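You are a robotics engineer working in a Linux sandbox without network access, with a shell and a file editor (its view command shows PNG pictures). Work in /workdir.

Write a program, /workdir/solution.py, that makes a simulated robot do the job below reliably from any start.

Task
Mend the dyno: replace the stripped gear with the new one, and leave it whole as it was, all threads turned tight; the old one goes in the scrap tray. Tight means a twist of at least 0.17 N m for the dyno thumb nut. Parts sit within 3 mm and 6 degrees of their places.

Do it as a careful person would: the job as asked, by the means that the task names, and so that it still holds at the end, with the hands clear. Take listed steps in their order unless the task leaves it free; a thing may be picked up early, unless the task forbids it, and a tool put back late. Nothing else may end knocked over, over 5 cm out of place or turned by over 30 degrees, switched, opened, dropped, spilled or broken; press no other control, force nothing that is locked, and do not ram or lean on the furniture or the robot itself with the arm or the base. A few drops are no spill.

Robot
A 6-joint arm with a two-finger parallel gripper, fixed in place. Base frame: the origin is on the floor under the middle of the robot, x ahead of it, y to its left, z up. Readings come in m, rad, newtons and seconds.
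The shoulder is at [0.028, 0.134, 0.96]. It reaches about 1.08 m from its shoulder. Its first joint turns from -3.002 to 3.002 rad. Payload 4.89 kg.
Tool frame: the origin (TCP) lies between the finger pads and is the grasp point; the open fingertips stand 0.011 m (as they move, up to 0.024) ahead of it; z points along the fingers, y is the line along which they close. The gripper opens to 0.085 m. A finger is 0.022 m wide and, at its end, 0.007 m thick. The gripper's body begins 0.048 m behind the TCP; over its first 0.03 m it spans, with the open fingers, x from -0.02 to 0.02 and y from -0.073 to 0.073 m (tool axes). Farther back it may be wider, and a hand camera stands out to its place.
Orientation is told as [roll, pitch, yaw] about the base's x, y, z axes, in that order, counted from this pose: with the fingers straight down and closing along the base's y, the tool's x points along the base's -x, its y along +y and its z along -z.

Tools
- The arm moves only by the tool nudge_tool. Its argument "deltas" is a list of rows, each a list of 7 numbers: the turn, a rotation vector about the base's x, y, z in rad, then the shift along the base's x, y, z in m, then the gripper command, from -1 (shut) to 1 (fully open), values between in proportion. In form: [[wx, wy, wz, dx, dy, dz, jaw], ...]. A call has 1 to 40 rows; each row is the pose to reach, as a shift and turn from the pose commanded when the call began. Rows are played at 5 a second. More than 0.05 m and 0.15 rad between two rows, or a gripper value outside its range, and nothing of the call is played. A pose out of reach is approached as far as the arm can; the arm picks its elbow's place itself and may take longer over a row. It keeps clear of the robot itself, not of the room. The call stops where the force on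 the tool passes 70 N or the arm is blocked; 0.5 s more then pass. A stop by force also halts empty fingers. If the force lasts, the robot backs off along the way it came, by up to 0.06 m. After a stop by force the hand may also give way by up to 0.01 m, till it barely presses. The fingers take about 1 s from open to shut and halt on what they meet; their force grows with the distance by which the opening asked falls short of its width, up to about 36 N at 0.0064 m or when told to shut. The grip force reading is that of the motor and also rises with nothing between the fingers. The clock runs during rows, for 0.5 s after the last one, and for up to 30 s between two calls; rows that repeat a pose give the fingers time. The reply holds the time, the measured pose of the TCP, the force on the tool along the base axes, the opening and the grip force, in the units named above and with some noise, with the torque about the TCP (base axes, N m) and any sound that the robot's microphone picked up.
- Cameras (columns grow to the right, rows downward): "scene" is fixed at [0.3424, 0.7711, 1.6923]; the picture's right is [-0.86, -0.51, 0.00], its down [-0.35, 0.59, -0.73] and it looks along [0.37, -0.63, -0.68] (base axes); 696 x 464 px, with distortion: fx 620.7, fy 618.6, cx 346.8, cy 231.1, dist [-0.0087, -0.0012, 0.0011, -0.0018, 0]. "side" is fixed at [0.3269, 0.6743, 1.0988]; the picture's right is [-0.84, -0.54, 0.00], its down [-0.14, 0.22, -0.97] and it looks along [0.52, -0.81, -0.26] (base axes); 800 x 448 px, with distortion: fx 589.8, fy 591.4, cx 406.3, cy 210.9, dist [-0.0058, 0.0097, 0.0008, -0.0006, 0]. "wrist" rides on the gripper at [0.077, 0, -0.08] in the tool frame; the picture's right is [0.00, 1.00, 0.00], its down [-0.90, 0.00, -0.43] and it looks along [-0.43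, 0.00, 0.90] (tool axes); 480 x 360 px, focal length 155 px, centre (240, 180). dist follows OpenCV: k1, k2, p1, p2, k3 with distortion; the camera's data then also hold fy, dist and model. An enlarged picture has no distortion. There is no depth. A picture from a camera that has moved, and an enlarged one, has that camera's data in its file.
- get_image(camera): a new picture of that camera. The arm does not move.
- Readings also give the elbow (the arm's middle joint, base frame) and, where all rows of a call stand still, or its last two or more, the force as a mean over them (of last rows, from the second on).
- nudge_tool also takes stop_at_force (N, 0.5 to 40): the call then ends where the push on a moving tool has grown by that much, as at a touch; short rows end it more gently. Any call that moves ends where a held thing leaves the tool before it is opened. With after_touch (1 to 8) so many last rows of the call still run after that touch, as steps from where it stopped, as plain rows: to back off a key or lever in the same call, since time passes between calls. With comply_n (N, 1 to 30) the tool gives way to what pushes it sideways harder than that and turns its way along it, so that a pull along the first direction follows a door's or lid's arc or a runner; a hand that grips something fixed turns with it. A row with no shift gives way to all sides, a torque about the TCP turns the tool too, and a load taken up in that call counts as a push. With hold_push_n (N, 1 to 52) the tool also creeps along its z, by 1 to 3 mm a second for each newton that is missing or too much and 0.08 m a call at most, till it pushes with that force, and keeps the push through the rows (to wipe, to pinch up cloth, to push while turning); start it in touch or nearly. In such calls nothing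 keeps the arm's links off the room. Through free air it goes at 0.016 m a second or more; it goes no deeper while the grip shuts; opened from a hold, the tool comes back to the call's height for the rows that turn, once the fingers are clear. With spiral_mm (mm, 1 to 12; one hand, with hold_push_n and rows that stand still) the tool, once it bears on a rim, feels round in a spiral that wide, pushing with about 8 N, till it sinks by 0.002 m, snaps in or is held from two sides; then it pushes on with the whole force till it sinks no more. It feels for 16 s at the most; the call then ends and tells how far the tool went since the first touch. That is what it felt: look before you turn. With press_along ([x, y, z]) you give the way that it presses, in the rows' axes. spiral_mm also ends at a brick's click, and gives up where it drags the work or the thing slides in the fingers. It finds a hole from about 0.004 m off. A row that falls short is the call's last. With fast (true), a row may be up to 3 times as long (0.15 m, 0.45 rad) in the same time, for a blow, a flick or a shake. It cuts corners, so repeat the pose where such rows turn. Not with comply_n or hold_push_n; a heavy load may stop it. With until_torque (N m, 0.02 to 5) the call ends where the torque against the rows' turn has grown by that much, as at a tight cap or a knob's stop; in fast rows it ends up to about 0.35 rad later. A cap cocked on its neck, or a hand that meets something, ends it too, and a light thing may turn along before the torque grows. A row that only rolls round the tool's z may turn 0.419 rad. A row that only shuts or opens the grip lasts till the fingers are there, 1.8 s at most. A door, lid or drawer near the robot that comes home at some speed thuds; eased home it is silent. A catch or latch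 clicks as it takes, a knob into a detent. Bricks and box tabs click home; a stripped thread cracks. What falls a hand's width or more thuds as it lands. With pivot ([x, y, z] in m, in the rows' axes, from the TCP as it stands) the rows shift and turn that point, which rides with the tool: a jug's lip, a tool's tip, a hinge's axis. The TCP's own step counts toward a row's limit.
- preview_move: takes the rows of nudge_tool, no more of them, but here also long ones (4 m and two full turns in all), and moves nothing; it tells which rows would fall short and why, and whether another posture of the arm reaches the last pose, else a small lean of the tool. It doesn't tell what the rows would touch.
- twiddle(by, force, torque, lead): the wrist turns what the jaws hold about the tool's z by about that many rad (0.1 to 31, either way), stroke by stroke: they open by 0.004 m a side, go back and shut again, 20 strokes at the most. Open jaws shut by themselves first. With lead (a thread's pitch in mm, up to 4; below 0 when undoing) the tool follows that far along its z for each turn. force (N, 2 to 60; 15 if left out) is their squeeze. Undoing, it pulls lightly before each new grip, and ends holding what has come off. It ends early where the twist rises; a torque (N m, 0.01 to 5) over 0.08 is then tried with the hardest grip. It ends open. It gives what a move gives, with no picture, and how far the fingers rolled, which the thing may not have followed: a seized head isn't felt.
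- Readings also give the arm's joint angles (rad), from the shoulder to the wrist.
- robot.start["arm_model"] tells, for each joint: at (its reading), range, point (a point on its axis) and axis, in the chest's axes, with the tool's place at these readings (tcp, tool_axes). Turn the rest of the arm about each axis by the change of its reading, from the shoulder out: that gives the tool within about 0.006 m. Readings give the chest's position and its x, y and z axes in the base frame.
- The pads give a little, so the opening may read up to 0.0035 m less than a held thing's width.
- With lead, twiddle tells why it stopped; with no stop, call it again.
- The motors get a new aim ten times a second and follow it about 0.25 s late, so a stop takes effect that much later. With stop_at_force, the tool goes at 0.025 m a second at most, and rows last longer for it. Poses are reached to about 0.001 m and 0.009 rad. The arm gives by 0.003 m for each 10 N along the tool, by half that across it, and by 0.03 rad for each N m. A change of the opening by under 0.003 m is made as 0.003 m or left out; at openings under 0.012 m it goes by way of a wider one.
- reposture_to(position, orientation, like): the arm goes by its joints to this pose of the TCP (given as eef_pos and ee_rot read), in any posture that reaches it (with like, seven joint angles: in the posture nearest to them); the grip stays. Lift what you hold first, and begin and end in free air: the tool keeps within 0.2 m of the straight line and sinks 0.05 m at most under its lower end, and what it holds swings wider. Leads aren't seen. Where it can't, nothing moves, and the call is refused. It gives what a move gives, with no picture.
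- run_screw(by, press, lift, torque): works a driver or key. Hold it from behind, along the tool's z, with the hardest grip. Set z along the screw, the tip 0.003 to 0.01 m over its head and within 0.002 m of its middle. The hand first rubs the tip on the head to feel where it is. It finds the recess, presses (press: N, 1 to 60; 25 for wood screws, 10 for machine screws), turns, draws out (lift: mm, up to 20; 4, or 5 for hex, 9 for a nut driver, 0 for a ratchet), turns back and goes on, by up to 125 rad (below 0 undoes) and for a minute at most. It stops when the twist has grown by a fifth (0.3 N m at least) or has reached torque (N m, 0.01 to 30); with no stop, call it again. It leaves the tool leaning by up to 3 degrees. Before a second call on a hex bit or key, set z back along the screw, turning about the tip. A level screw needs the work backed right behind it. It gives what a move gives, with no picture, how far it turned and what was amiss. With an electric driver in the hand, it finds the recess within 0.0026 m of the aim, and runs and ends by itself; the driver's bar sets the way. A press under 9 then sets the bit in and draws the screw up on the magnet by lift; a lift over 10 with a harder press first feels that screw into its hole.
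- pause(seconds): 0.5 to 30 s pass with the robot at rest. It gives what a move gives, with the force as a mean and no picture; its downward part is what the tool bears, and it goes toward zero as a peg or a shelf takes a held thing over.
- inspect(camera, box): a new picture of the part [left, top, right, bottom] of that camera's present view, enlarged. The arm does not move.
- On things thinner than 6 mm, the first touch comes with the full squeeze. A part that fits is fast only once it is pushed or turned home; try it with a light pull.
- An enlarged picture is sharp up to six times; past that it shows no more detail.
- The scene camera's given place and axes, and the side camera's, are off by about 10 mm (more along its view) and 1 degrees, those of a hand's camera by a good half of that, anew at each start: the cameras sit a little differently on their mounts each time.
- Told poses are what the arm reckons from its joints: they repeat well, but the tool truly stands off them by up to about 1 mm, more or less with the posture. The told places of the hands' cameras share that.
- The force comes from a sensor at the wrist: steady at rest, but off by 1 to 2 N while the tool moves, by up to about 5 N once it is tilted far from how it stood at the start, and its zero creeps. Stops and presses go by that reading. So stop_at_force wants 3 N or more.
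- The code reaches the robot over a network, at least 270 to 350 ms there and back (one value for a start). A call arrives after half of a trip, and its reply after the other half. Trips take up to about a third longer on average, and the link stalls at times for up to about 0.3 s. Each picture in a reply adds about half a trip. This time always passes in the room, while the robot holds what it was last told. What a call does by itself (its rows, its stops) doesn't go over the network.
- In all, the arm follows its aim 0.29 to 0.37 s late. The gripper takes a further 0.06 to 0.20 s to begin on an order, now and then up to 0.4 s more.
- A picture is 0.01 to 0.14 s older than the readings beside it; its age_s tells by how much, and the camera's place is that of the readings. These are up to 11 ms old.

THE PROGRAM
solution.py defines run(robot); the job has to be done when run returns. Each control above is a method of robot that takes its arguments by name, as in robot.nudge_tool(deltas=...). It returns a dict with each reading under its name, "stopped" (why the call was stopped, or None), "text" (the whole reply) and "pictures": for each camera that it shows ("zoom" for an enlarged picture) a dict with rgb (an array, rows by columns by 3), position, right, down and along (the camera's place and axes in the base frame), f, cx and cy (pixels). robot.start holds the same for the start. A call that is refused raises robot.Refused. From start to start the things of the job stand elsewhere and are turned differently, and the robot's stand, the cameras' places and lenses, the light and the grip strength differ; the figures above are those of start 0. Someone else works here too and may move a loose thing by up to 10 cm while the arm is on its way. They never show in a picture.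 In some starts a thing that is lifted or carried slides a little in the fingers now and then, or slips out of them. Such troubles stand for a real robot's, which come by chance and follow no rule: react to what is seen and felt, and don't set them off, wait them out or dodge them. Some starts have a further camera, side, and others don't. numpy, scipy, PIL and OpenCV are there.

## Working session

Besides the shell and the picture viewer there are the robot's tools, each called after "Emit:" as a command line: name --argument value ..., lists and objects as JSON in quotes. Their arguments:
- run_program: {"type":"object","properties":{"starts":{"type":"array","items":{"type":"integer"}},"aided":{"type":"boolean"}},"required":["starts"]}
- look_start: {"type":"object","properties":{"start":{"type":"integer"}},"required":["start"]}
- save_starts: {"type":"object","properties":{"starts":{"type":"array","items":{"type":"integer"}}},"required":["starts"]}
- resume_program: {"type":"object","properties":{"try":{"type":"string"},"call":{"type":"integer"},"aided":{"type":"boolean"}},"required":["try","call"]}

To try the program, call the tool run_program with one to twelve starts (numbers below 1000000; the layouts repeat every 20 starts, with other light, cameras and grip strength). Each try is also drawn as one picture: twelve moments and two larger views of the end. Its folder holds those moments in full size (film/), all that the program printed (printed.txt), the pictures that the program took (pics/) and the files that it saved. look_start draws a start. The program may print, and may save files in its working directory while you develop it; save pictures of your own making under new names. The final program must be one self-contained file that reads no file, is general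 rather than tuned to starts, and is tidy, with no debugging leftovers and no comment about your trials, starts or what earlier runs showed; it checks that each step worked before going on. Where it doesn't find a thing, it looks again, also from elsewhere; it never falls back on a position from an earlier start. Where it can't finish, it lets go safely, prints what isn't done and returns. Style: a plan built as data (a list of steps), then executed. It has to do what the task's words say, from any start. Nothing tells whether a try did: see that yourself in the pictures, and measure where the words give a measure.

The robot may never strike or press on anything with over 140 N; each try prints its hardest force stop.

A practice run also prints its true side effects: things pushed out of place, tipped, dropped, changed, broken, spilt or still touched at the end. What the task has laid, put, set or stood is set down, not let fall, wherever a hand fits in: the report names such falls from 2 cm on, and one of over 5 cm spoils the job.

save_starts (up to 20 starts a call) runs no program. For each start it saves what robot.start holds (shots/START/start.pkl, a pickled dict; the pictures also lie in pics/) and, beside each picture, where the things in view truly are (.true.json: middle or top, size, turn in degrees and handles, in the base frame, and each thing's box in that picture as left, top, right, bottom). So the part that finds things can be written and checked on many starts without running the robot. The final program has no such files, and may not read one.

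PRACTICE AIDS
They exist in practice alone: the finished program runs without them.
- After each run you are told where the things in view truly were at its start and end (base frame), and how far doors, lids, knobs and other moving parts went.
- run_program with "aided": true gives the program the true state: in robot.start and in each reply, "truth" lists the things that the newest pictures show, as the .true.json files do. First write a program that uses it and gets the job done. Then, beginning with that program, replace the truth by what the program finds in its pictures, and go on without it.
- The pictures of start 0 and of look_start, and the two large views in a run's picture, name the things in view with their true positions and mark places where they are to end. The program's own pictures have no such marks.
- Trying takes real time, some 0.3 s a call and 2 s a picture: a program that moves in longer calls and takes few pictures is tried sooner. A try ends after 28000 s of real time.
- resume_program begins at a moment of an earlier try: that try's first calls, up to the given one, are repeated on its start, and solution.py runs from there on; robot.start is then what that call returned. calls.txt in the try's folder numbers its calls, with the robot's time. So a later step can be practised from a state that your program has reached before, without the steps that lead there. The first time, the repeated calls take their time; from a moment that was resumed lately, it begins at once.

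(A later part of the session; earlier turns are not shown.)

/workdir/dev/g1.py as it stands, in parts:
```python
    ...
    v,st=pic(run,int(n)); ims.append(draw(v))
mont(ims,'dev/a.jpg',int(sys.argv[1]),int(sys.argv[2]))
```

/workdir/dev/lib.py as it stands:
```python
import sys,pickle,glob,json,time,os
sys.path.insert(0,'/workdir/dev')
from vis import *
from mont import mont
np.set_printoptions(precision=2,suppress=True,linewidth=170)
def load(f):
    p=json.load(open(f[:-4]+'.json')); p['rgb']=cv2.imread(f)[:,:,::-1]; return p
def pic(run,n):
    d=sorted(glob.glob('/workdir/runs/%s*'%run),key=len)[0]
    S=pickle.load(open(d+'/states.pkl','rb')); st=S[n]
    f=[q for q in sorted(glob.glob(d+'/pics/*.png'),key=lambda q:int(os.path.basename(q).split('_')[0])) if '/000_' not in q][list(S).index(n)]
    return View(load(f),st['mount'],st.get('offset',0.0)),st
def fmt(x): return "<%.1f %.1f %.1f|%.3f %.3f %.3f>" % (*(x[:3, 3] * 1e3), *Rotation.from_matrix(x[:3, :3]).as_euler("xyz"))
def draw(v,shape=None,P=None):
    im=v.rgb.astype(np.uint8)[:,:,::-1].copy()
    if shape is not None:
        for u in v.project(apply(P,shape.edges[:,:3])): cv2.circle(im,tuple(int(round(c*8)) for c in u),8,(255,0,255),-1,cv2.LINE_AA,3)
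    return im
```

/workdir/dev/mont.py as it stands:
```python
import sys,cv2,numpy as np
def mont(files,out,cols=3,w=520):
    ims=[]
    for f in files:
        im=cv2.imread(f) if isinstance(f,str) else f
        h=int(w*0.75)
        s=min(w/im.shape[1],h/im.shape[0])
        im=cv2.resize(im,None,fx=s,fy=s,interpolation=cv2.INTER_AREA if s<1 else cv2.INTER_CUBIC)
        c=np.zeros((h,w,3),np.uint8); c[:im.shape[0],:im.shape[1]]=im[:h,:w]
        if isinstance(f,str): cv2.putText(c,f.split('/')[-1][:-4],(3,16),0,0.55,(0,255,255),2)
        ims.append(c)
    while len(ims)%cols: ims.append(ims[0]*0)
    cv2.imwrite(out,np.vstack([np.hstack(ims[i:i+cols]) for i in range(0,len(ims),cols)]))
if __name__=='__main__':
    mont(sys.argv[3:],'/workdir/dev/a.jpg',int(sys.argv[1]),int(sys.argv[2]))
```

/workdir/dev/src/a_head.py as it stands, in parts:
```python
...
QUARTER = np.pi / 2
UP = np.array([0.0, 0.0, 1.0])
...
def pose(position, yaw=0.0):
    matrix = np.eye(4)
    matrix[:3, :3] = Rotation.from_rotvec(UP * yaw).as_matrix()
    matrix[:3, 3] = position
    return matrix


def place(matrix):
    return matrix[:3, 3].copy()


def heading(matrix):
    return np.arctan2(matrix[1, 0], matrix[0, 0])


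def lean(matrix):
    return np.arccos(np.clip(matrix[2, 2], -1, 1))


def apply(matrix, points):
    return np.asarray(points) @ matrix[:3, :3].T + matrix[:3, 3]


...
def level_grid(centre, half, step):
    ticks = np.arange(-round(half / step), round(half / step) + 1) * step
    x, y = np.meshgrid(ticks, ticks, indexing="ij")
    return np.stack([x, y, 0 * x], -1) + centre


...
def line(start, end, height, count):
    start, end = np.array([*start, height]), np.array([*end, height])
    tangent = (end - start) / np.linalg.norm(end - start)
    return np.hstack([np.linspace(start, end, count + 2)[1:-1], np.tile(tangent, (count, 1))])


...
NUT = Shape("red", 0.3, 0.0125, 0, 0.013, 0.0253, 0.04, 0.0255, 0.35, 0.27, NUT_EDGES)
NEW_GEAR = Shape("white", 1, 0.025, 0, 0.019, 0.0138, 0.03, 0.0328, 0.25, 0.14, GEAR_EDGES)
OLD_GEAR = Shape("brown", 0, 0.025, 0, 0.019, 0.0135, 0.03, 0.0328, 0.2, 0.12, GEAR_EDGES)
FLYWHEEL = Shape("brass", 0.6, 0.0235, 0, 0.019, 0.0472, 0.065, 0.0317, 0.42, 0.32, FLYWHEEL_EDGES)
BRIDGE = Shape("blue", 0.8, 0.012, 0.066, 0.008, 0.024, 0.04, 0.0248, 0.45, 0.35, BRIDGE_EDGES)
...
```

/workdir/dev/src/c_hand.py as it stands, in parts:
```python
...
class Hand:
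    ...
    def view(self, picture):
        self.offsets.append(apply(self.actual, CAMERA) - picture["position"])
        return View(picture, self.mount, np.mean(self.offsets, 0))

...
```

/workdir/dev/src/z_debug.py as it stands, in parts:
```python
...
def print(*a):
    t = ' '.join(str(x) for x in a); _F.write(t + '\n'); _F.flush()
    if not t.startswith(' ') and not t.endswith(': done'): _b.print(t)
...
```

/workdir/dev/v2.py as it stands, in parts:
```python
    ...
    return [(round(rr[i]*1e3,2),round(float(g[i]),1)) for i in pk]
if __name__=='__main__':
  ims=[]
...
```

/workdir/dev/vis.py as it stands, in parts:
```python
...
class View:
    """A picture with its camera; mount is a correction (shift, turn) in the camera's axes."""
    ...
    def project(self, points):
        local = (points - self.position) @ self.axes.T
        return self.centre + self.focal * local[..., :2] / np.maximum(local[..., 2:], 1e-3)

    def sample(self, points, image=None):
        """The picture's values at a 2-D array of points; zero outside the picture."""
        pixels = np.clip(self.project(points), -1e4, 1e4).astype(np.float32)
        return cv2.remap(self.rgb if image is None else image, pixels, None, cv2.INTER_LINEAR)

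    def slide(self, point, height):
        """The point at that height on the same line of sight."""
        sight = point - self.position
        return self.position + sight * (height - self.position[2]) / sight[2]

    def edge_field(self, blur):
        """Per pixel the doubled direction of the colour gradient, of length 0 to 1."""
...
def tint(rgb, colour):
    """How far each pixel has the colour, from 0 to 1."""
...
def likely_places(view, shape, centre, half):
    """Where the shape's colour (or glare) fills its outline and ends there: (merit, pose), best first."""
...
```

Emit:
run_program --starts '[0,1,2,6,9,10,16,17]' --aided true

```text
start 0: the program ran to its end; ended at 712 s after 131 calls; force stops 0; side effects: dyno nut on the floor; picture: runs/019_start0/film.png
truly, at the start (base frame, m): new gear middle [0.727, 0.253, 0.749], turned 157.0 degrees; brass flywheel middle [0.815, 0.075, 0.792], turned -90.0 degrees; bearing bridge middle [0.815, 0.095, 0.807], turned -90.0 degrees; dyno thumb nut middle [0.815, 0.16, 0.818], turned -90.0 degrees; dyno thumb nut middle [0.815, 0.03, 0.818], turned -90.0 degrees; stripped gear middle [0.815, 0.109, 0.792], turned -90.0 degrees; scrap tray inside top [0.828, -0.211, 0.744], turned -75.0 degrees
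truly, at the end (base frame, m): new gear middle [0.763, 0.128, 0.765], turned -180.0 degrees; brass flywheel middle [0.789, 0.082, 0.791], turned -123.0 degrees; bearing bridge middle [0.738, 0.089, 0.747], turned -75.0 degrees; dyno thumb nut middle [0.167, 2.783, 0.013], turned 111.0 degrees; dyno thumb nut middle [0.724, 0.031, 0.746], turned -90.0 degrees; stripped gear middle [0.815, 0.109, 0.792], turned -91.0 degrees; scrap tray inside top [0.828, -0.211, 0.744], turned -75.0 degrees; dyno leaflet middle [0.992, 0.038, 0.883], turned -88.0 degrees; scrap tray middle [0.828, -0.211, 0.754], turned -75.0 degrees
nut at t in  d55 -> x-633 y2630 foot-743 top-711 tilt  90
nut at t out d60 -> x-655 y2686 foot-744 top-711 tilt  90
bridge   in  d47 -> x -77 y  -6 foot  0 top 14 tilt  15
flywheel out d21 -> x -26 y -13 foot 42 top 61 tilt   0
stripped gear the hand met something on its way
new gear out d39 -> x -52 y  33 foot  0 top 50 tilt  71

start 1: the program ran to its end; ended at 710 s after 148 calls; force stops 0; side effects: none; picture: runs/019_start1/film.png
truly, at the start (base frame, m): new gear middle [0.588, 0.292, 0.749], turned -166.0 degrees; brass flywheel middle [0.715, 0.075, 0.792], turned -90.0 degrees; bearing bridge middle [0.715, 0.095, 0.807], turned -90.0 degrees; dyno thumb nut middle [0.715, 0.16, 0.818], turned -90.0 degrees; dyno thumb nut middle [0.715, 0.03, 0.818], turned -90.0 degrees; stripped gear middle [0.715, 0.109, 0.792], turned -90.0 degrees; scrap tray inside top [0.666, -0.158, 0.744], turned -86.0 degrees
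truly, at the end (base frame, m): new gear middle [0.701, 0.102, 0.807], turned 171.0 degrees; brass flywheel middle [0.656, 0.05, 0.757], turned -86.0 degrees; bearing bridge middle [0.637, 0.089, 0.744], turned -84.0 degrees; dyno thumb nut middle [0.687, 0.16, 0.788], turned -94.0 degrees; dyno thumb nut middle [0.692, 0.03, 0.788], turned -92.0 degrees; stripped gear middle [0.642, 0.091, 0.767], turned -85.0 degrees; scrap tray inside top [0.666, -0.158, 0.744], turned -86.0 degrees; dyno leaflet middle [0.886, 0.107, 0.883], turned -91.0 degrees; scrap tray middle [0.666, -0.158, 0.754], turned -86.0 degrees
nut at t out d39 -> x -31 y  65 foot 42 top 55 tilt   0
nut at t in  d36 -> x -29 y -65 foot 42 top 55 tilt   0
bridge   in  d49 -> x -78 y  -6 foot  0 top  8 tilt   0
   no room -0.011199999999999904
flywheel in  d58 -> x -69 y -20 foot  8 top 27 tilt   0
stripped in  d72 -> x -80 y  19 foot  5 top 52 tilt  31
new gear in  d21 -> x -14 y   7 foot 35 top 98 tilt  58

start 2: the program ran to its end; ended at 796 s after 180 calls; force stops 0; side effects: dyno idler worn was dropped, not set down; picture: runs/019_start2/film.png
truly, at the start (base frame, m): new gear middle [0.805, 0.364, 0.749], turned 130.0 degrees; brass flywheel middle [0.815, 0.175, 0.792], turned -90.0 degrees; bearing bridge middle [0.815, 0.195, 0.807], turned -90.0 degrees; dyno thumb nut middle [0.815, 0.26, 0.818], turned -90.0 degrees; dyno thumb nut middle [0.815, 0.13, 0.818], turned -90.0 degrees; stripped gear middle [0.815, 0.209, 0.792], turned -90.0 degrees; scrap tray inside top [0.762, -0.013, 0.744], turned -127.0 degrees
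truly, at the end (base frame, m): new gear middle [0.805, 0.365, 0.749], turned 130.0 degrees; brass flywheel middle [0.737, 0.171, 0.749], turned -83.0 degrees; bearing bridge middle [0.707, 0.213, 0.744], turned -112.0 degrees; dyno thumb nut middle [0.803, 0.344, 0.752], turned -1.0 degrees; dyno thumb nut middle [0.794, 0.132, 0.794], turned -85.0 degrees; stripped gear middle [0.667, 0.183, 0.755], turned -14.0 degrees; scrap tray inside top [0.762, -0.013, 0.744], turned -127.0 degrees; dyno leaflet middle [0.959, 0.214, 0.883], turned -95.0 degrees; scrap tray middle [0.762, -0.013, 0.754], turned -127.0 degrees
nut at t out d40 -> x-185 y  59 foot  0 top 13 tilt   0
nut at t in  d73 -> x -11 y 148 foot  6 top 19 tilt 180
nut at t in  d63 -> x-129 y -66 foot  0 top 13 tilt   0
nut at t out d54 -> x-155 y -51 foot  0 top 13 tilt   0
nut at t in  d18 -> x -20 y -65 foot 38 top 72 tilt  90
bridge   in  d29 -> x-102 y  16 foot  0 top  8 tilt 180
flywheel out d17 -> x -77 y -25 foot  0 top 19 tilt 180
stripped out d53 -> x-147 y -13 foot  0 top 30 tilt  13
new gear the hand met something on its way

start 6: the program ran to its end; ended at 810 s after 176 calls; force stops 0; side effects: none; picture: runs/019_start6/film.png
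truly, at the start (base frame, m): new gear middle [0.756, 0.211, 0.749], turned -87.0 degrees; brass flywheel middle [0.765, 0.025, 0.792], turned -90.0 degrees; bearing bridge middle [0.765, 0.045, 0.807], turned -90.0 degrees; dyno thumb nut middle [0.765, 0.11, 0.818], turned -90.0 degrees; dyno thumb nut middle [0.765, -0.02, 0.818], turned -90.0 degrees; stripped gear middle [0.765, 0.059, 0.792], turned -90.0 degrees; scrap tray inside top [0.687, -0.23, 0.744], turned -108.0 degrees; dyno leaflet middle [0.922, 0.049, 0.883], turned -92.0 degrees; scrap tray middle [0.687, -0.23, 0.754], turned -108.0 degrees
truly, at the end (base frame, m): new gear middle [0.68, -0.024, 0.755], turned -133.0 degrees; brass flywheel middle [0.682, 0.026, 0.75], turned -92.0 degrees; bearing bridge middle [0.707, 0.046, 0.744], turned -91.0 degrees; dyno thumb nut middle [0.738, -0.166, 0.753], turned -76.0 degrees; dyno thumb nut middle [0.701, -0.061, 0.746], turned 79.0 degrees; stripped gear middle [0.674, 0.069, 0.76], turned -75.0 degrees; scrap tray inside top [0.687, -0.23, 0.744], turned -108.0 degrees; dyno leaflet middle [0.922, 0.049, 0.883], turned -92.0 degrees; scrap tray middle [0.687, -0.23, 0.754], turned -108.0 degrees
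nut at t out d63 -> x -72 y  65 foot  0 top 13 tilt   0
nut at t out d19 -> x-155 y  56 foot  0 top 13 tilt   0
nut at t in  d 9 -> x -54 y-101 foot  0 top 26 tilt  90
nut at t out d63 -> x -26 y-211 foot -4 top 30 tilt  90
bridge   in  d55 -> x -59 y   1 foot  0 top  8 tilt   0
   no room -0.014265160879365558
flywheel in  d62 -> x -82 y -19 foot -1 top 21 tilt   3
stripped in  d74 -> x -90 y  24 foot  0 top 39 tilt  29
new gear in  d11 -> x -84 y -69 foot -2 top 31 tilt  13

start 9: the program ran to its end; ended at 782 s after 162 calls; force stops 0; side effects: none; picture: runs/019_start9/film.png
truly, at the start (base frame, m): new gear middle [0.76, 0.308, 0.749], turned 71.0 degrees; brass flywheel middle [0.815, 0.075, 0.792], turned -90.0 degrees; bearing bridge middle [0.815, 0.095, 0.807], turned -90.0 degrees; dyno thumb nut middle [0.815, 0.16, 0.818], turned -90.0 degrees; dyno thumb nut middle [0.815, 0.03, 0.818], turned -90.0 degrees; stripped gear middle [0.815, 0.109, 0.792], turned -90.0 degrees; scrap tray inside top [0.929, -0.22, 0.744], turned -115.0 degrees
truly, at the end (base frame, m): new gear middle [0.755, 0.128, 0.753], turned 95.0 degrees; brass flywheel middle [0.695, 0.072, 0.753], turned -60.0 degrees; bearing bridge middle [0.727, 0.093, 0.744], turned -75.0 degrees; dyno thumb nut middle [0.764, 0.166, 0.751], turned -69.0 degrees; dyno thumb nut middle [0.607, -0.028, 0.753], turned 148.0 degrees; stripped gear middle [0.786, 0.104, 0.791], turned -83.0 degrees; scrap tray inside top [0.929, -0.22, 0.744], turned -115.0 degrees; dyno leaflet middle [0.989, 0.104, 0.883], turned -88.0 degrees
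nut at t in  d54 -> x -52 y  65 foot -2 top 22 tilt 160
nut at t out d25 -> x -80 y -72 foot  0 top 13 tilt   0
nut at t out d70 -> x-207 y-123 foot -5 top 31 tilt  90
bridge   out d30 -> x -86 y  -1 foot  0 top  8 tilt   0
   no room -0.007541747455853433
flywheel in  d29 -> x-119 y -23 foot -1 top 28 tilt 170
stripped out d 7 -> x -28 y  10 foot 42 top 61 tilt   0
new gear in  d36 -> x -59 y  34 foot  0 top 27 tilt   9

start 10: the program ran to its end; ended at 786 s after 164 calls; force stops 0; side effects: none; picture: runs/019_start10/film.png
truly, at the start (base frame, m): new gear middle [0.776, 0.233, 0.749], turned -63.0 degrees; brass flywheel middle [0.765, 0.025, 0.792], turned -90.0 degrees; bearing bridge middle [0.765, 0.045, 0.807], turned -90.0 degrees; dyno thumb nut middle [0.765, 0.11, 0.818], turned -90.0 degrees; dyno thumb nut middle [0.765, -0.02, 0.818], turned -90.0 degrees; stripped gear middle [0.765, 0.059, 0.792], turned -90.0 degrees; scrap tray inside top [0.791, -0.276, 0.744], turned -72.0 degrees; dyno leaflet middle [0.916, 0.066, 0.883], turned -91.0 degrees
truly, at the end (base frame, m): new gear middle [0.738, 0.083, 0.802], turned -59.0 degrees; brass flywheel middle [0.666, 0.03, 0.76], turned -111.0 degrees; bearing bridge middle [0.691, 0.045, 0.744], turned -84.0 degrees; dyno thumb nut middle [0.592, 0.11, 0.746], turned -100.0 degrees; dyno thumb nut middle [0.648, 0.006, 0.746], turned 140.0 degrees; stripped gear middle [0.738, 0.057, 0.792], turned -90.0 degrees; scrap tray inside top [0.791, -0.276, 0.744], turned -72.0 degrees; dyno leaflet middle [0.916, 0.066, 0.883], turned -91.0 degrees
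nut at t in  d41 -> x-173 y  65 foot  0 top 13 tilt 180
nut at t out d33 -> x-184 y -73 foot  0 top 13 tilt   0
nut at t in  d52 -> x -93 y -36 foot  0 top 13 tilt 180
bridge   in  d42 -> x -74 y   0 foot  0 top  8 tilt   0
   no room -0.011199999999999904
flywheel out d56 -> x -99 y -15 foot  7 top 33 tilt 174
stripped in  d26 -> x -27 y  12 foot 42 top 62 tilt   2
new gear in  d19 -> x -27 y  38 foot 38 top 86 tilt  30

start 16: the program ran to its end; ended at 748 s after 151 calls; force stops 0; side effects: none; picture: runs/019_start16/film.png
truly, at the start (base frame, m): new gear middle [0.702, 0.207, 0.749], turned 91.0 degrees; brass flywheel middle [0.765, 0.025, 0.792], turned -90.0 degrees; bearing bridge middle [0.765, 0.045, 0.807], turned -90.0 degrees; dyno thumb nut middle [0.765, 0.11, 0.818], turned -90.0 degrees; dyno thumb nut middle [0.765, -0.02, 0.818], turned -90.0 degrees; stripped gear middle [0.765, 0.059, 0.792], turned -90.0 degrees; scrap tray inside top [0.663, -0.159, 0.744], turned -117.0 degrees; scrap tray middle [0.663, -0.159, 0.754], turned -117.0 degrees
truly, at the end (base frame, m): new gear middle [0.775, 0.271, 0.749], turned 81.0 degrees; brass flywheel middle [0.738, 0.025, 0.791], turned -91.0 degrees; bearing bridge middle [0.691, 0.046, 0.744], turned -91.0 degrees; dyno thumb nut middle [0.662, 0.058, 0.746], turned 39.0 degrees; dyno thumb nut middle [0.733, -0.018, 0.788], turned 117.0 degrees; stripped gear middle [0.765, 0.059, 0.792], turned -89.0 degrees; scrap tray inside top [0.662, -0.16, 0.744], turned -116.0 degrees; dyno leaflet middle [0.958, -0.039, 0.883], turned -90.0 degrees; scrap tray middle [0.662, -0.16, 0.754], turned -116.0 degrees
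nut at t in  d 9 -> x-103 y  13 foot  0 top 13 tilt 180
nut at t out d11 -> x-106 y -70 foot  0 top 13 tilt   0
nut at t out d39 -> x -64 y-109 foot  0 top 13 tilt   0
nut at t out d40 -> x -32 y -63 foot 42 top 55 tilt   0
bridge   out d71 -> x -74 y   1 foot  0 top  8 tilt   0
   no room -0.011199999999999904
flywheel in  d15 -> x -27 y -20 foot 42 top 61 tilt   0
stripped gear the hand met something on its way
new gear the fingers missed it

start 17: the program ran to its end; ended at 712 s after 139 calls; force stops 0; side effects: dyno nut on the floor; picture: runs/019_start17/film.png
truly, at the start (base frame, m): new gear middle [0.707, 0.378, 0.749], turned 13.0 degrees; brass flywheel middle [0.665, 0.175, 0.792], turned -90.0 degrees; bearing bridge middle [0.665, 0.195, 0.807], turned -90.0 degrees; dyno thumb nut middle [0.665, 0.26, 0.818], turned -90.0 degrees; dyno thumb nut middle [0.665, 0.13, 0.818], turned -90.0 degrees; stripped gear middle [0.665, 0.209, 0.792], turned -90.0 degrees; scrap tray inside top [0.684, -0.022, 0.744], turned -57.0 degrees; dyno leaflet middle [0.861, 0.19, 0.883], turned -90.0 degrees
truly, at the end (base frame, m): new gear middle [0.616, 0.373, 0.749], turned 13.0 degrees; brass flywheel middle [0.571, 0.171, 0.754], turned -81.0 degrees; bearing bridge middle [0.597, 0.198, 0.747], turned -79.0 degrees; dyno thumb nut middle [0.616, 0.25, 0.751], turned -140.0 degrees; dyno thumb nut middle [0.281, 0.157, 0.006], turned -152.0 degrees; stripped gear middle [0.588, 0.176, 0.773], turned 177.0 degrees; scrap tray inside top [0.684, -0.022, 0.744], turned -57.0 degrees; dyno leaflet middle [0.861, 0.19, 0.883], turned -90.0 degrees; scrap tray middle [0.684, -0.022, 0.754], turned -57.0 degrees
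nut at t out d65 -> x -54 y  55 foot -4 top 22 tilt  24
nut at t out d54 -> x-384 y -37 foot-740 top-727 tilt 180
bridge   out d69 -> x -66 y   4 foot  0 top 15 tilt   7
flywheel in  d58 -> x -94 y -23 foot  0 top 29 tilt 168
stripped in  d10 -> x -77 y -18 foot 17 top 48 tilt  13
new gear the fingers missed it
```

```bash
cd /workdir && cat > dev/drops.py <<'E'
from lib import *
D=[]
for f in sorted(glob.glob('/workdir/runs/019_*/data.pkl')):
    for d in pickle.load(open(f,'rb')): d['run']=f.split('/')[-2][9:]; D.append(d)
if __name__=='__main__':
    sel=[int(a) for a in sys.argv[3:]]
    if not sel:
        print(' | '.join('%d %s/%s %d z%d'%(i,d['run'],d['part'][:3],d['truth']['tilt'],d['truth']['centre'][2]*1e3-740) for i,d in enumerate(D)))
    else:
        ims=[]
        for i in sel:
            im=D[i]['pics'][1]['rgb'][:,:,::-1].copy(); cv2.putText(im,'%d: %d'%(i,D[i]['truth']['tilt']),(5,25),0,.8,(0,255,255),2); ims.append(im)
        mont(ims,'dev/a.jpg',int(sys.argv[1]),int(sys.argv[2]))
E
python3 dev/drops.py
```

```text
0 0/bri 15 z7 | 1 0/fly 0 z51 | 2 0/new 71 z25 | 3 1/nut 0 z48 | 4 1/nut 0 z48 | 5 1/fly 0 z17 | 6 1/str 31 z28 | 7 1/new 58 z67 | 8 10/nut 180 z6 | 9 10/nut 180 z6 | 10 10/fly 174 z20 | 11 10/str 2 z52 | 12 10/new 30 z62 | 13 16/nut 180 z6 | 14 16/nut 0 z48 | 15 16/fly 0 z51 | 16 17/nut 24 z9 | 17 17/bri 7 z7 | 18 17/fly 168 z14 | 19 17/str 13 z33 | 20 2/nut 180 z12 | 21 2/nut 90 z55 | 22 2/bri 180 z4 | 23 2/fly 180 z9 | 24 2/str 13 z15 | 25 6/nut 90 z13 | 26 6/nut 90 z13 | 27 6/fly 3 z10 | 28 6/str 29 z20 | 29 6/new 13 z15 | 30 9/nut 160 z10 | 31 9/nut 90 z13 | 32 9/fly 170 z13 | 33 9/str 0 z51 | 34 9/new 9 z13
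```

```bash
cd /workdir && python3 dev/drops.py 4 360 8 3 25 31 23 15 18 22 2 33 16 21
```

```text
(no output)
```

View /workdir/dev/a.jpg

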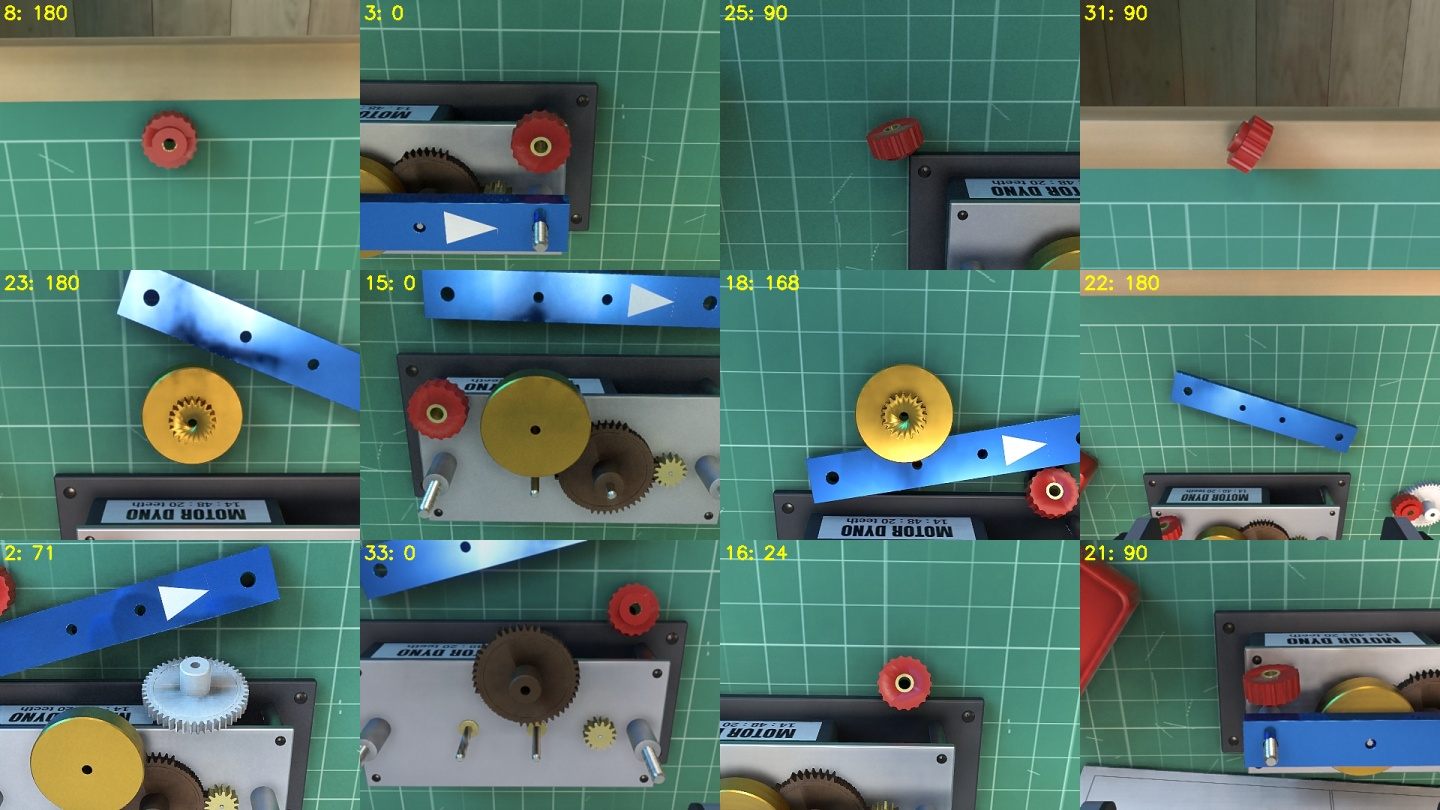

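```bash
cd /workdir
cp -r dev/src dev/src_v2
cat > dev/g3.py <<'E'
from drops import *
# orthographic rectifications to measure the dyno and undersides
def ortho(v,frame,z,hx,hy,step):
    x,y=np.meshgrid(np.arange(-hx,hx,step),np.arange(-hy,hy,step),indexing='xy')
    im=v.sample(apply(frame,np.stack([x,y,z+0*x],-1))).astype(np.uint8)[:,:,::-1].copy()
    for t in np.arange(-100,101,10):
        u=int((t/1e3+hx)/step); w=int((t/1e3+hy)/step)
        cv2.line(im,(u,0),(u,8 if t%50 else 20),(0,0,255),1); cv2.line(im,(0,w),(8 if t%50 else 20,w),(0,0,255),1)
    return im
v,st=pic('018_start10',111)
d=D[33]; v=View(d['pics'][1],d['mount'])
v2,st=pic('018_start10',11)
ims=[ortho(v,d['dyno'],.042,.1,.06,.0003),ortho(v,d['dyno'],.005,.1,.06,.0003)]
for i,zs in ((8,(.013,.010)),(23,(.019,.012))):
    d=D[i]; v=View(d['pics'][1],d['mount']); c=d['truth']['centre']
    ims.append(np.hstack([ortho(v,pose([c[0],c[1],.74]),z,.025,.03,.00015) for z in zs]))
mont(ims,'dev/a.jpg',2,667)
E
python3 dev/g3.py
```

```text
(no output)
```

View /workdir/dev/a.jpg

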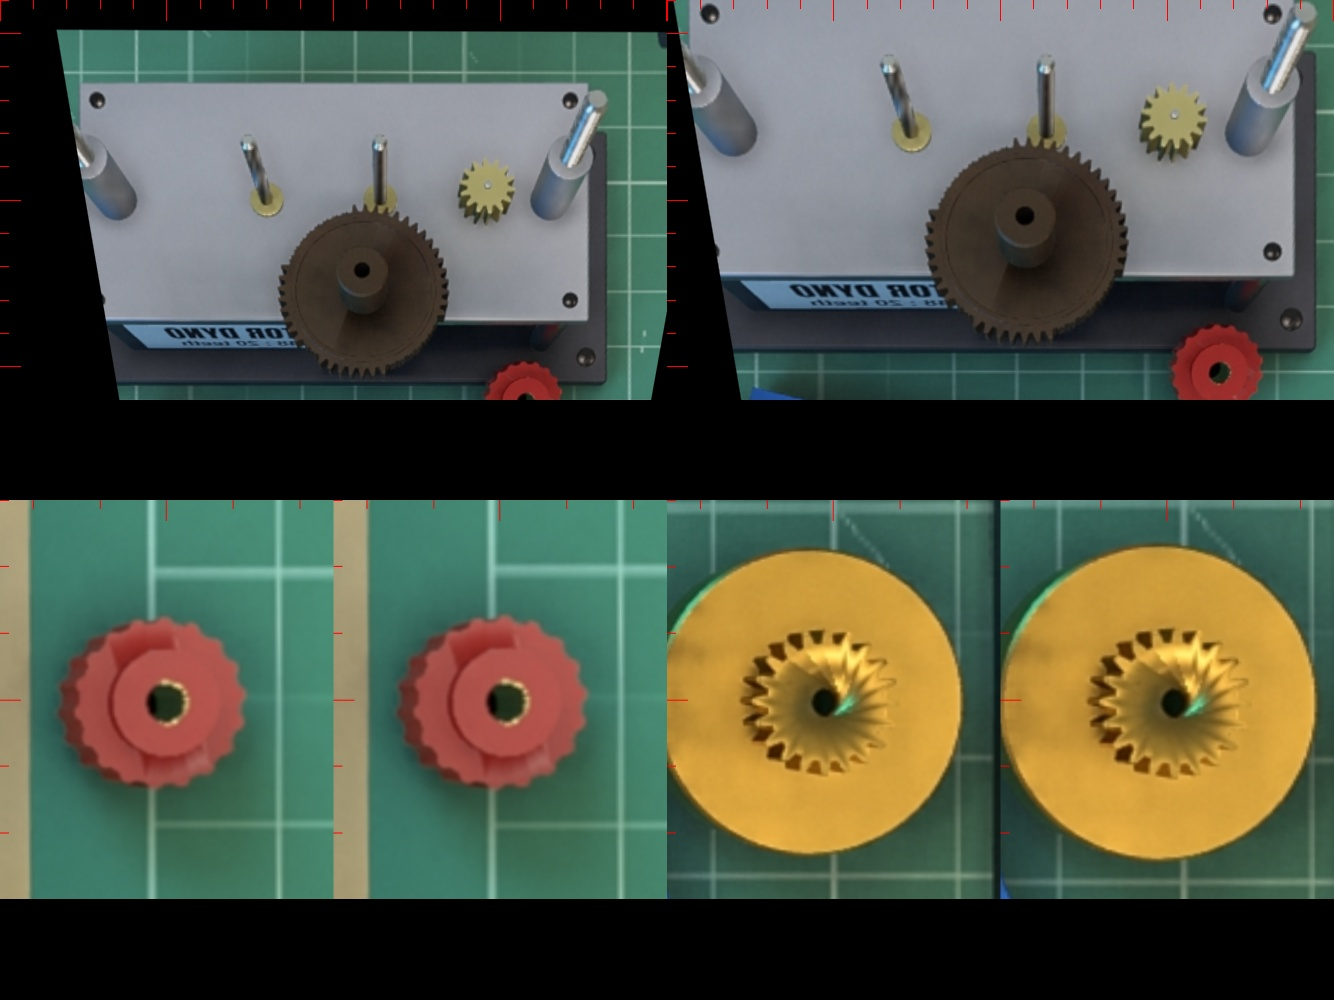

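```bash
cd /workdir && cat > dev/proto.py <<'E'
from lib import *
from dataclasses import replace
def ring(radius, height, count, facing=1, x=0.0, flanks=False):
    a = np.linspace(0, 2 * np.pi, count, endpoint=False)
    out = np.stack([np.cos(a), np.sin(a), 0 * a], -1)
    normal = out if facing == 0 else np.tile(UP * facing, (count, 1))
    tangent = np.cross(normal + 1e-3*UP, np.cross(UP, out)) if flanks else np.cross(UP, out)
    return np.hstack([out * radius + [x, 0, height], tangent, normal])
def seg(a,b,n,count):
    a,b=np.array(a,float),np.array(b,float)
    return np.hstack([np.linspace(a,b,count+2)[1:-1],np.tile([*(b-a)/np.linalg.norm(b-a),*n],(count,1))])
m=1e-3
def R(r,z,n,f=1,**k): return ring(r*m,z*m,n,f,**k)
NE=np.vstack([R(4.4,13,40),R(3.15,13,20),R(12.2,13,36),
   R(3.15,0,20,-1),R(8,0,40,-1),R(12.2,3,36,-1),
   R(12.2,13,24,0),R(12.2,3,24,0),R(12.2,8,47,0,flanks=True)])
FE=np.vstack([R(2.2,19,28),R(23.2,19,64),
   R(2.2,0,28,-1),R(23.2,7,64,-1),R(9.8,0,47,-1,flanks=True),
   R(23.2,19,48,0),R(23.2,7,48,0)])
GE=np.vstack([R(2.25,19,36),R(6.35,19,28),R(23.3,6,53,flanks=True),R(24.4,6,59,flanks=True),
   R(2.25,0,36,-1),R(23.3,0,53,-1,flanks=True),R(24.4,0,59,-1,flanks=True),
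   R(24.5,3,59,0,flanks=True),R(6.35,19,16,0)])
X,Y,Z=np.eye(3)
BE=np.vstack([seg((-.077,y,z),(.077,y,z),n,24) for y in(-.012,.012) for z in (0,.008) for n in (Y*np.sign(y),Z*np.sign(z-.004))]
   +[seg((x,-.012,z),(x,.012,z),Z*np.sign(z-.004),5) for x in(-.077,.077) for z in (0,.008)]
   +[seg((.025,y,.008),(.047,0,.008),Z,10) for y in(-.008,.008)]+[seg((.025,-.008,.008),(.025,.008,.008),Z,10)]
   +[R(r,z,16,np.sign(z-4),x=x) for x,r in((-.065,3.3),(.065,3.3),(-.02,2.2),(.014,2.2)) for z in(0,8)])
S={'nut':replace(NUT,edges=NE),'fly':replace(FLYWHEEL,edges=FE),'new':replace(NEW_GEAR,edges=GE),'str':replace(OLD_GEAR,edges=GE),'bri':replace(BRIDGE,edges=BE)}
HULL={'nut':np.vstack([R(12.5,13,16),R(12.5,3,16),R(8,0,16)]),'fly':np.vstack([R(23.4,19,16),R(23.4,7,16),R(11,0,16)]),'new':np.vstack([R(25,0,16),R(25,6,16),R(6.35,19,16)]),'bri':BE}
HULL['str']=HULL['new']
E
cat > dev/g4.py <<'E'
from proto import *
# silhouette search: score = overlap of rendered hull with tint masks
def silhouettes(view,prims,P,size,scale):
    im=np.zeros(size,np.uint8)
    for p in prims:
        cv2.fillConvexPoly(im,cv2.convexHull(np.round(view.project(apply(P,p))*scale*8).astype(np.int32)),1,8,3)
    return im
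from drops import D
ims=[]
for i in [0,2,6,7,10,12,15,21,27,28,29,33]:
    d=D[i]; k=d['part'][:3]; v=View(d['pics'][1],d['mount']); sh=S[k]
    t=np.maximum(tint(v.rgb,sh.colour),sh.gloss*tint(v.rgb,'glare'))
    im=(v.rgb[:,:,::-1]*.6).astype(np.uint8); im[...,2]=np.maximum(im[...,2],t*255); im[...,0]=np.maximum(im[...,0],t*255); cv2.putText(im,'%d %s'%(i,k),(5,25),0,.8,(0,255,255),2); ims.append(im)
mont(ims,'dev/a.jpg',4,340)
E
python3 dev/g4.py
```

```text
(no output)
```

View /workdir/dev/a.jpg

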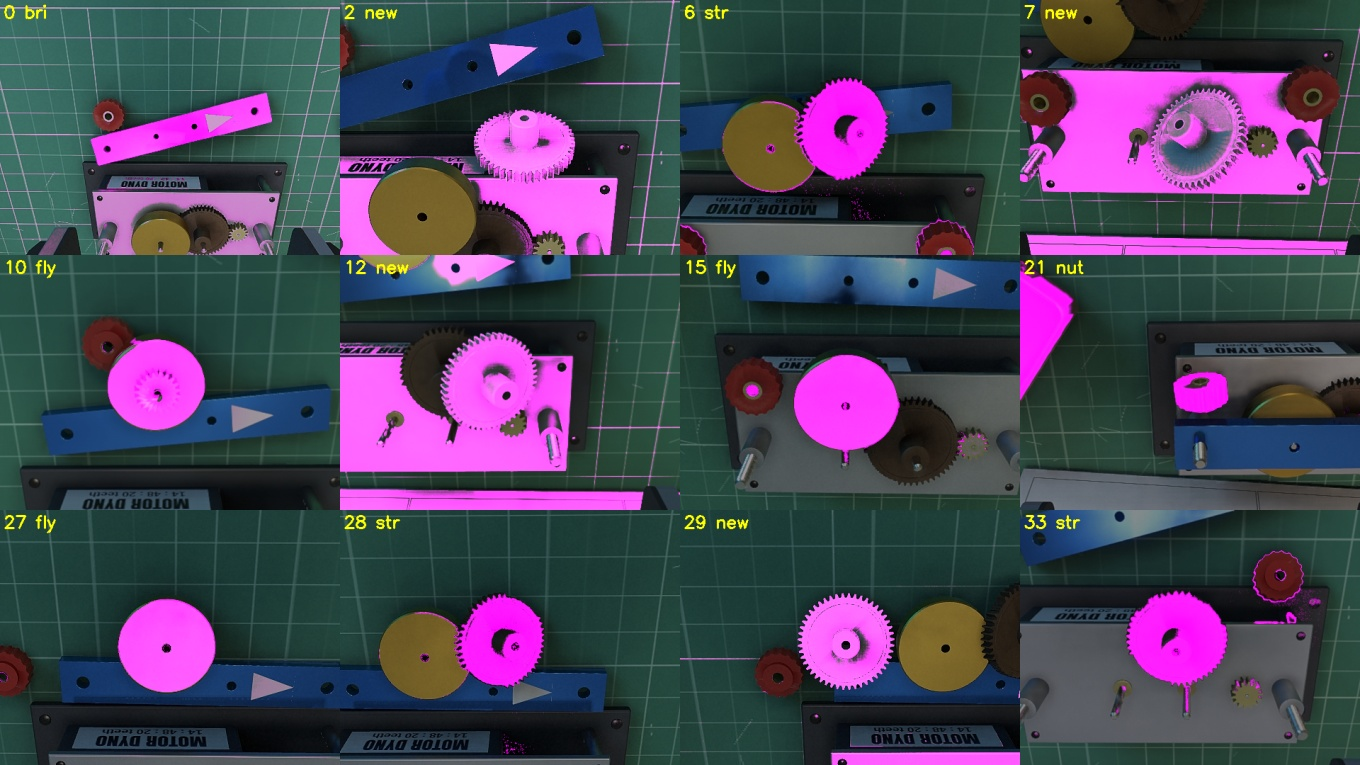

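```bash
cd /workdir && cat > dev/proto2.py <<'E'
from proto import *
from functools import lru_cache
def hullpts(k): return HULL[k][:,:3]
def is_rough(e): # flank samples: tangent not along the ring
    return np.abs(np.cross(e[:,:3]*[1,1,0],e[:,3:6])[:,2])<1e-5*1
@lru_cache(64)
def field(view,blur): return view.edge_field(blur)
@lru_cache(16)
def alike(view,shape): return cv2.GaussianBlur(np.maximum(tint(view.rgb,shape.colour),shape.gloss*tint(view.rgb,'glare')).astype(np.float32),(0,0),2)
def fit(views,k,guess,spans,budget=20000,fine=0.1,colour=True):
    shape=S[k]
    mid=UP*shape.height/2
    points,tangents,normals=shape.edges[:,:3]-mid,shape.edges[:,3:6],shape.edges[:,6:]
    rough=is_rough(shape.edges)&(k!='bri')
    body=(hullpts(k)[::2]-mid)*.8
    pivot=apply(guess,mid)
    sight=views[0].position-pivot
    level=pose(pivot,heading(guess))
    directions=np.stack([level[:3,0],level[:3,1],sight/sight[2]])
    pixel=np.linalg.norm(sight)/views[0].focal
    size=shape.radius+shape.reach
    units=np.array([1,1,np.linalg.norm(sight)/size/2 if len(views)==1 else 3,1.5/shape.radius,1.5/size,1/size])
    spans=np.array(spans,float)
    def score(trials,blur):
        turns=guess[:3,:3]@Rotation.from_rotvec(trials[:,3:]).as_matrix()
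        centres=pivot+trials[:,:3]@directions
        middle=len(trials)//2
        total=count=inside=0
        for view in views:
            s=view.position-centres[middle]
            w=np.clip(normals@turns[middle].T@s/np.linalg.norm(s)/.35-.15,0,1); on=w>0
            world=(turns@points[on].T).transpose(0,2,1)+centres[:,None]
            along=view.project(world[middle]+1e-4*tangents[on]@turns[middle].T)-view.project(world[middle])
            angle=2*np.arctan2(along[:,1],along[:,0])
            e=-(view.sample(world,field(view,blur))*np.stack([np.cos(angle),np.sin(angle)],-1)).sum(-1)
            e=np.where(rough[on],abs(e),e)
            total=total+e@w[on]; count+=w.sum()
            if colour: inside=inside+view.sample((turns@body.T).transpose(0,2,1)+centres[:,None],alike(view,shape)).mean(-1)/len(views)
        return total/count*(inside if colour else 1),count/len(views)
    def lattice(counts,step):
        ticks=[np.arange(-n,n+1)*step*unit for n,unit in zip(counts,units)]
        return np.stack(np.meshgrid(*ticks,indexing='ij'),-1).reshape(-1,6)
    step=2*pixel
    while np.prod(2*np.ceil(spans/units/step)+1)>budget: step*=1.1
    counts=np.ceil(spans/units/step)
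    while True:
        trials=(0 if 'best' not in locals() else best)+lattice(counts,step)
        sc,n=score(trials,max(1.2,round(.5*step/pixel)))
        best=trials[sc.argmax()]
        if step<fine*pixel: break
        step*=.7; counts=(spans>0)*(2 if np.count_nonzero(spans)<5 else 1)
    r=np.eye(4); r[:3,:3]=guess[:3,:3]@Rotation.from_rotvec(best[3:]).as_matrix()
    r[:3,3]=pivot+best[:3]@directions-r[:3,:3]@mid
    return r,sc.max(),n
def starts(k,rough):
    if k=='bri': return [(Rotation.from_euler('xz',[r*QUARTER,heading(rough)+f]).as_matrix()) for r in range(4) for f in(0,np.pi)]
    return [Rotation.from_euler('xz',[t*QUARTER/2,2*np.pi*j/n]).as_matrix() for t,n in enumerate((1,6,10,6,1)) for j in range(n)]
def search(views,k,centre,yaw=0,table=.74):
    shape=S[k]; out=[]
    for Rm in starts(k,pose(centre,yaw)):
        g=np.eye(4); g[:3,:3]=Rm; g[:3,3]=centre-Rm@(UP*shape.height/2)
        r,s,n=fit(views,k,g,(.004,.004,.008,.25,.25,.0) if k!='bri' else (.008,.003,.008,.1,.03,.03),1200,.8)
        low=apply(r,hullpts(k))[:,2].min()-table
        out.append((r,s,n,low))
    return out
def blob(views,k,rough):
    """3-D centre where the colour agrees in all views"""
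    shape=S[k]; best=[]
    for z in np.arange(.005,.07,.003):
        c=views[0].slide(rough,.74+z); g=level_grid(c,shape.radius+shape.reach+.012,.001)
        a=np.prod([v.sample(g,alike(v,shape)) for v in views],0)
        best.append((a.sum(),(g*a[...,None]).sum((0,1))/(a.sum()+1e-6)))
    return max(best,key=lambda b:b[0])[1]
if __name__=='__main__':
    from drops import D
    for i in [int(a) for a in sys.argv[1:]] or range(len(D)):
        d=D[i]; k=d['part'][:3]; V=[View(p,d['mount']) for p in d['pics'][1:]]; c=np.array(d['truth']['centre'])
        t0=time.time()
        base=V[0].slide(c,.74+S[k].height*.6)*[1,1,0]+UP*.74
        L=likely_places(V[0],S[k],base,S[k].radius+S[k].reach+.02)
        rough=L[0][1] if L else pose(base)
        b=blob(V,k,place(rough)+UP*S[k].height*.6)
        res=search(V,k,b,heading(rough))
        res.sort(key=lambda r:-(r[1]-.12)*r[2]**.5*(r[3]>-.003))
        r=res[0]; alt=next(q for q in res if q[0][:3,2]@r[0][:3,2]<.85)
        e=(apply(r[0],UP*S[k].height/2)-c)*1e3
        print('%2d %s T%3d m%.2f blob%s -> tilt %3.0f err%s s%.2f n%3.0f low%3.0f | alt %3.0f s%.2f n%3.0f low%3.0f %.0fs %s'%(i,k,d['truth']['tilt'],L[0][0] if L else 0,np.round((b-c)*1e3).astype(int),np.degrees(lean(r[0])),np.round(e).astype(int),r[1],r[2],r[3]*1e3,np.degrees(lean(alt[0])),alt[1],alt[2],alt[3]*1e3,time.time()-t0,'BAD' if abs(np.degrees(lean(r[0]))-d['truth']['tilt'])>8 or np.linalg.norm(e)>4 else ''))
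E
python3 dev/proto2.py
```

```text
 0 bri T 15 m0.86 blob[27  0 -2] -> tilt  16 err[ 0  0 -2] s0.73 n155 low -2 | alt 167 s0.47 n122 low -2 3s 
 1 fly T  0 m0.37 blob[ 6 -3 -1] -> tilt   3 err[-1  0  1] s0.71 n120 low 42 | alt 165 s0.40 n153 low 37 1s 
 2 new T 71 m0.49 blob[ 28   2 -20] -> tilt 110 err[11  1 -3] s0.31 n178 low  0 | alt 141 s0.23 n170 low 21 1s BAD
 3 nut T  0 m0.35 blob[0 1 2] -> tilt   4 err[0 0 0] s0.56 n124 low 41 | alt  41 s0.46 n119 low 39 1s 
 4 nut T  0 m0.35 blob[0 1 2] -> tilt   3 err[0 1 1] s0.55 n121 low 42 | alt  42 s0.42 n119 low 39 1s 
 5 fly T  0 m0.68 blob[ 5 -2 -6] -> tilt   1 err[-1  1  1] s0.75 n117 low  9 | alt  42 s0.50 n119 low  2 1s 
 6 str T 31 m0.61 blob[  7  -4 -20] -> tilt  31 err[1 0 0] s0.43 n194 low  7 | alt 151 s0.29 n172 low  4 1s 
 7 new T 58 m0.00 blob[ 15  -2 -29] -> tilt  58 err[ 0  0 -1] s0.35 n206 low 40 | alt 109 s0.20 n135 low 40 1s 
 8 nut T180 m0.87 blob[ 0  0 -1] -> tilt 174 err[0 0 0] s0.48 n119 low -2 | alt   8 s0.39 n112 low -3 1s 
 9 nut T180 m0.94 blob[ 0  0 -1] -> tilt 175 err[0 0 0] s0.46 n120 low -1 | alt  12 s0.38 n120 low -2 1s 
10 fly T174 m0.73 blob[  5  -3 -15] -> tilt 175 err[-1  0  0] s0.58 n167 low  9 | alt   4 s0.55 n116 low  3 1s 
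11 str T  2 m0.49 blob[  5  -2 -20] -> tilt   2 err[ 0  0 -1] s0.47 n199 low 41 | alt 155 s0.34 n178 low 41 1s 
12 new T 30 m0.30 blob[ 24  -7 -57] -> tilt 116 err[  9 -10 -35] s0.21 n173 low  6 | alt 161 s0.22 n155 low 22 1s BAD
13 nut T180 m0.94 blob[ 0  0 -1] -> tilt 176 err[0 0 0] s0.45 n123 low -1 | alt   9 s0.35 n124 low -1 1s 
14 nut T  0 m0.34 blob[0 0 2] -> tilt   2 err[0 0 0] s0.50 n128 low 41 | alt  52 s0.36 n126 low 39 1s 
15 fly T  0 m0.40 blob[  8  -3 -10] -> tilt   2 err[-1  1  1] s0.65 n122 low 42 | alt 165 s0.38 n154 low 37 1s 
16 nut T 24 m0.68 blob[-1  0  2] -> tilt  20 err[-1 -1  0] s0.70 n102 low  0 | alt 159 s0.47 n103 low  1 1s 
17 bri T  7 m0.51 blob[33 -5 -2] -> tilt  61 err[37 -6 30] s0.36 n 48 low 13 | alt 121 s0.33 n 57 low  6 3s BAD
18 fly T168 m0.80 blob[ 2 -2 -9] -> tilt 168 err[-1 -1  0] s0.64 n152 low -0 | alt   9 s0.62 n106 low  0 1s 
19 str T 13 m0.57 blob[  4  -3 -28] -> tilt  16 err[-1  0  0] s0.45 n204 low 17 | alt 166 s0.31 n175 low  8 1s 
20 nut T180 m0.73 blob[ 0  1 -4] -> tilt 176 err[-1  1  0] s0.45 n125 low  5 | alt  15 s0.36 n131 low  4 1s 
21 nut T 90 m0.41 blob[ 0  1 -2] -> tilt  90 err[-1  1  0] s0.44 n125 low 43 | alt  88 s0.28 n104 low 43 1s 
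22 bri T180 m0.94 blob[0 1 1] -> tilt 180 err[-1  1 -1] s0.72 n152 low -1 | alt   0 s0.60 n182 low -1 3s 
23 fly T180 m0.88 blob[ 1  0 -4] -> tilt 179 err[-1  0 -1] s0.61 n161 low -2 | alt  13 s0.47 n103 low -5 1s 
24 str T 13 m0.73 blob[  2   0 -10] -> tilt   9 err[-1  1 -1] s0.49 n188 low  0 | alt 171 s0.40 n172 low  2 1s 
25 nut T 90 m0.67 blob[ 0  0 -2] -> tilt  90 err[-1  0  1] s0.37 n107 low  1 | alt  85 s0.29 n 70 low -1 1s 
26 nut T 90 m0.60 blob[-27 -10  55] -> tilt  94 err[-21 -13  32] s0.19 n 67 low 32 | alt  83 s0.19 n 70 low 40 1s BAD
27 fly T  3 m0.78 blob[ 3 -2 -5] -> tilt   4 err[-1  0  0] s0.73 n115 low -0 | alt 165 s0.46 n147 low -3 1s 
28 str T 29 m0.61 blob[  4  -4 -15] -> tilt  28 err[-1  0 -1] s0.44 n195 low -1 | alt 139 s0.23 n175 low  3 1s 
29 new T 13 m0.69 blob[  3  -1 -10] -> tilt  14 err[ 0  1 -1] s0.52 n185 low -1 | alt 160 s0.39 n159 low -0 1s 
30 nut T160 m0.73 blob[ 1 -1 -2] -> tilt 162 err[ 0 -1  0] s0.51 n103 low -0 | alt  18 s0.44 n102 low -1 1s 
31 nut T 90 m0.46 blob[-1  1  1] -> tilt  90 err[-1 -1  0] s0.38 n 60 low  1 | alt  75 s0.17 n102 low -2 1s 
32 fly T170 m0.73 blob[-1 -4 -8] -> tilt 169 err[-1 -1  1] s0.56 n155 low  0 | alt  12 s0.50 n106 low -0 1s 
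33 str T  0 m0.51 blob[  6  -3 -22] -> tilt   2 err[-1  0  0] s0.46 n200 low 41 | alt 171 s0.33 n175 low 32 1s 
34 new T  9 m0.57 blob[ 1 -1 -8] -> tilt  12 err[0 0 0] s0.50 n187 low -2 | alt 141 s0.30 n165 low -2 1s 
```

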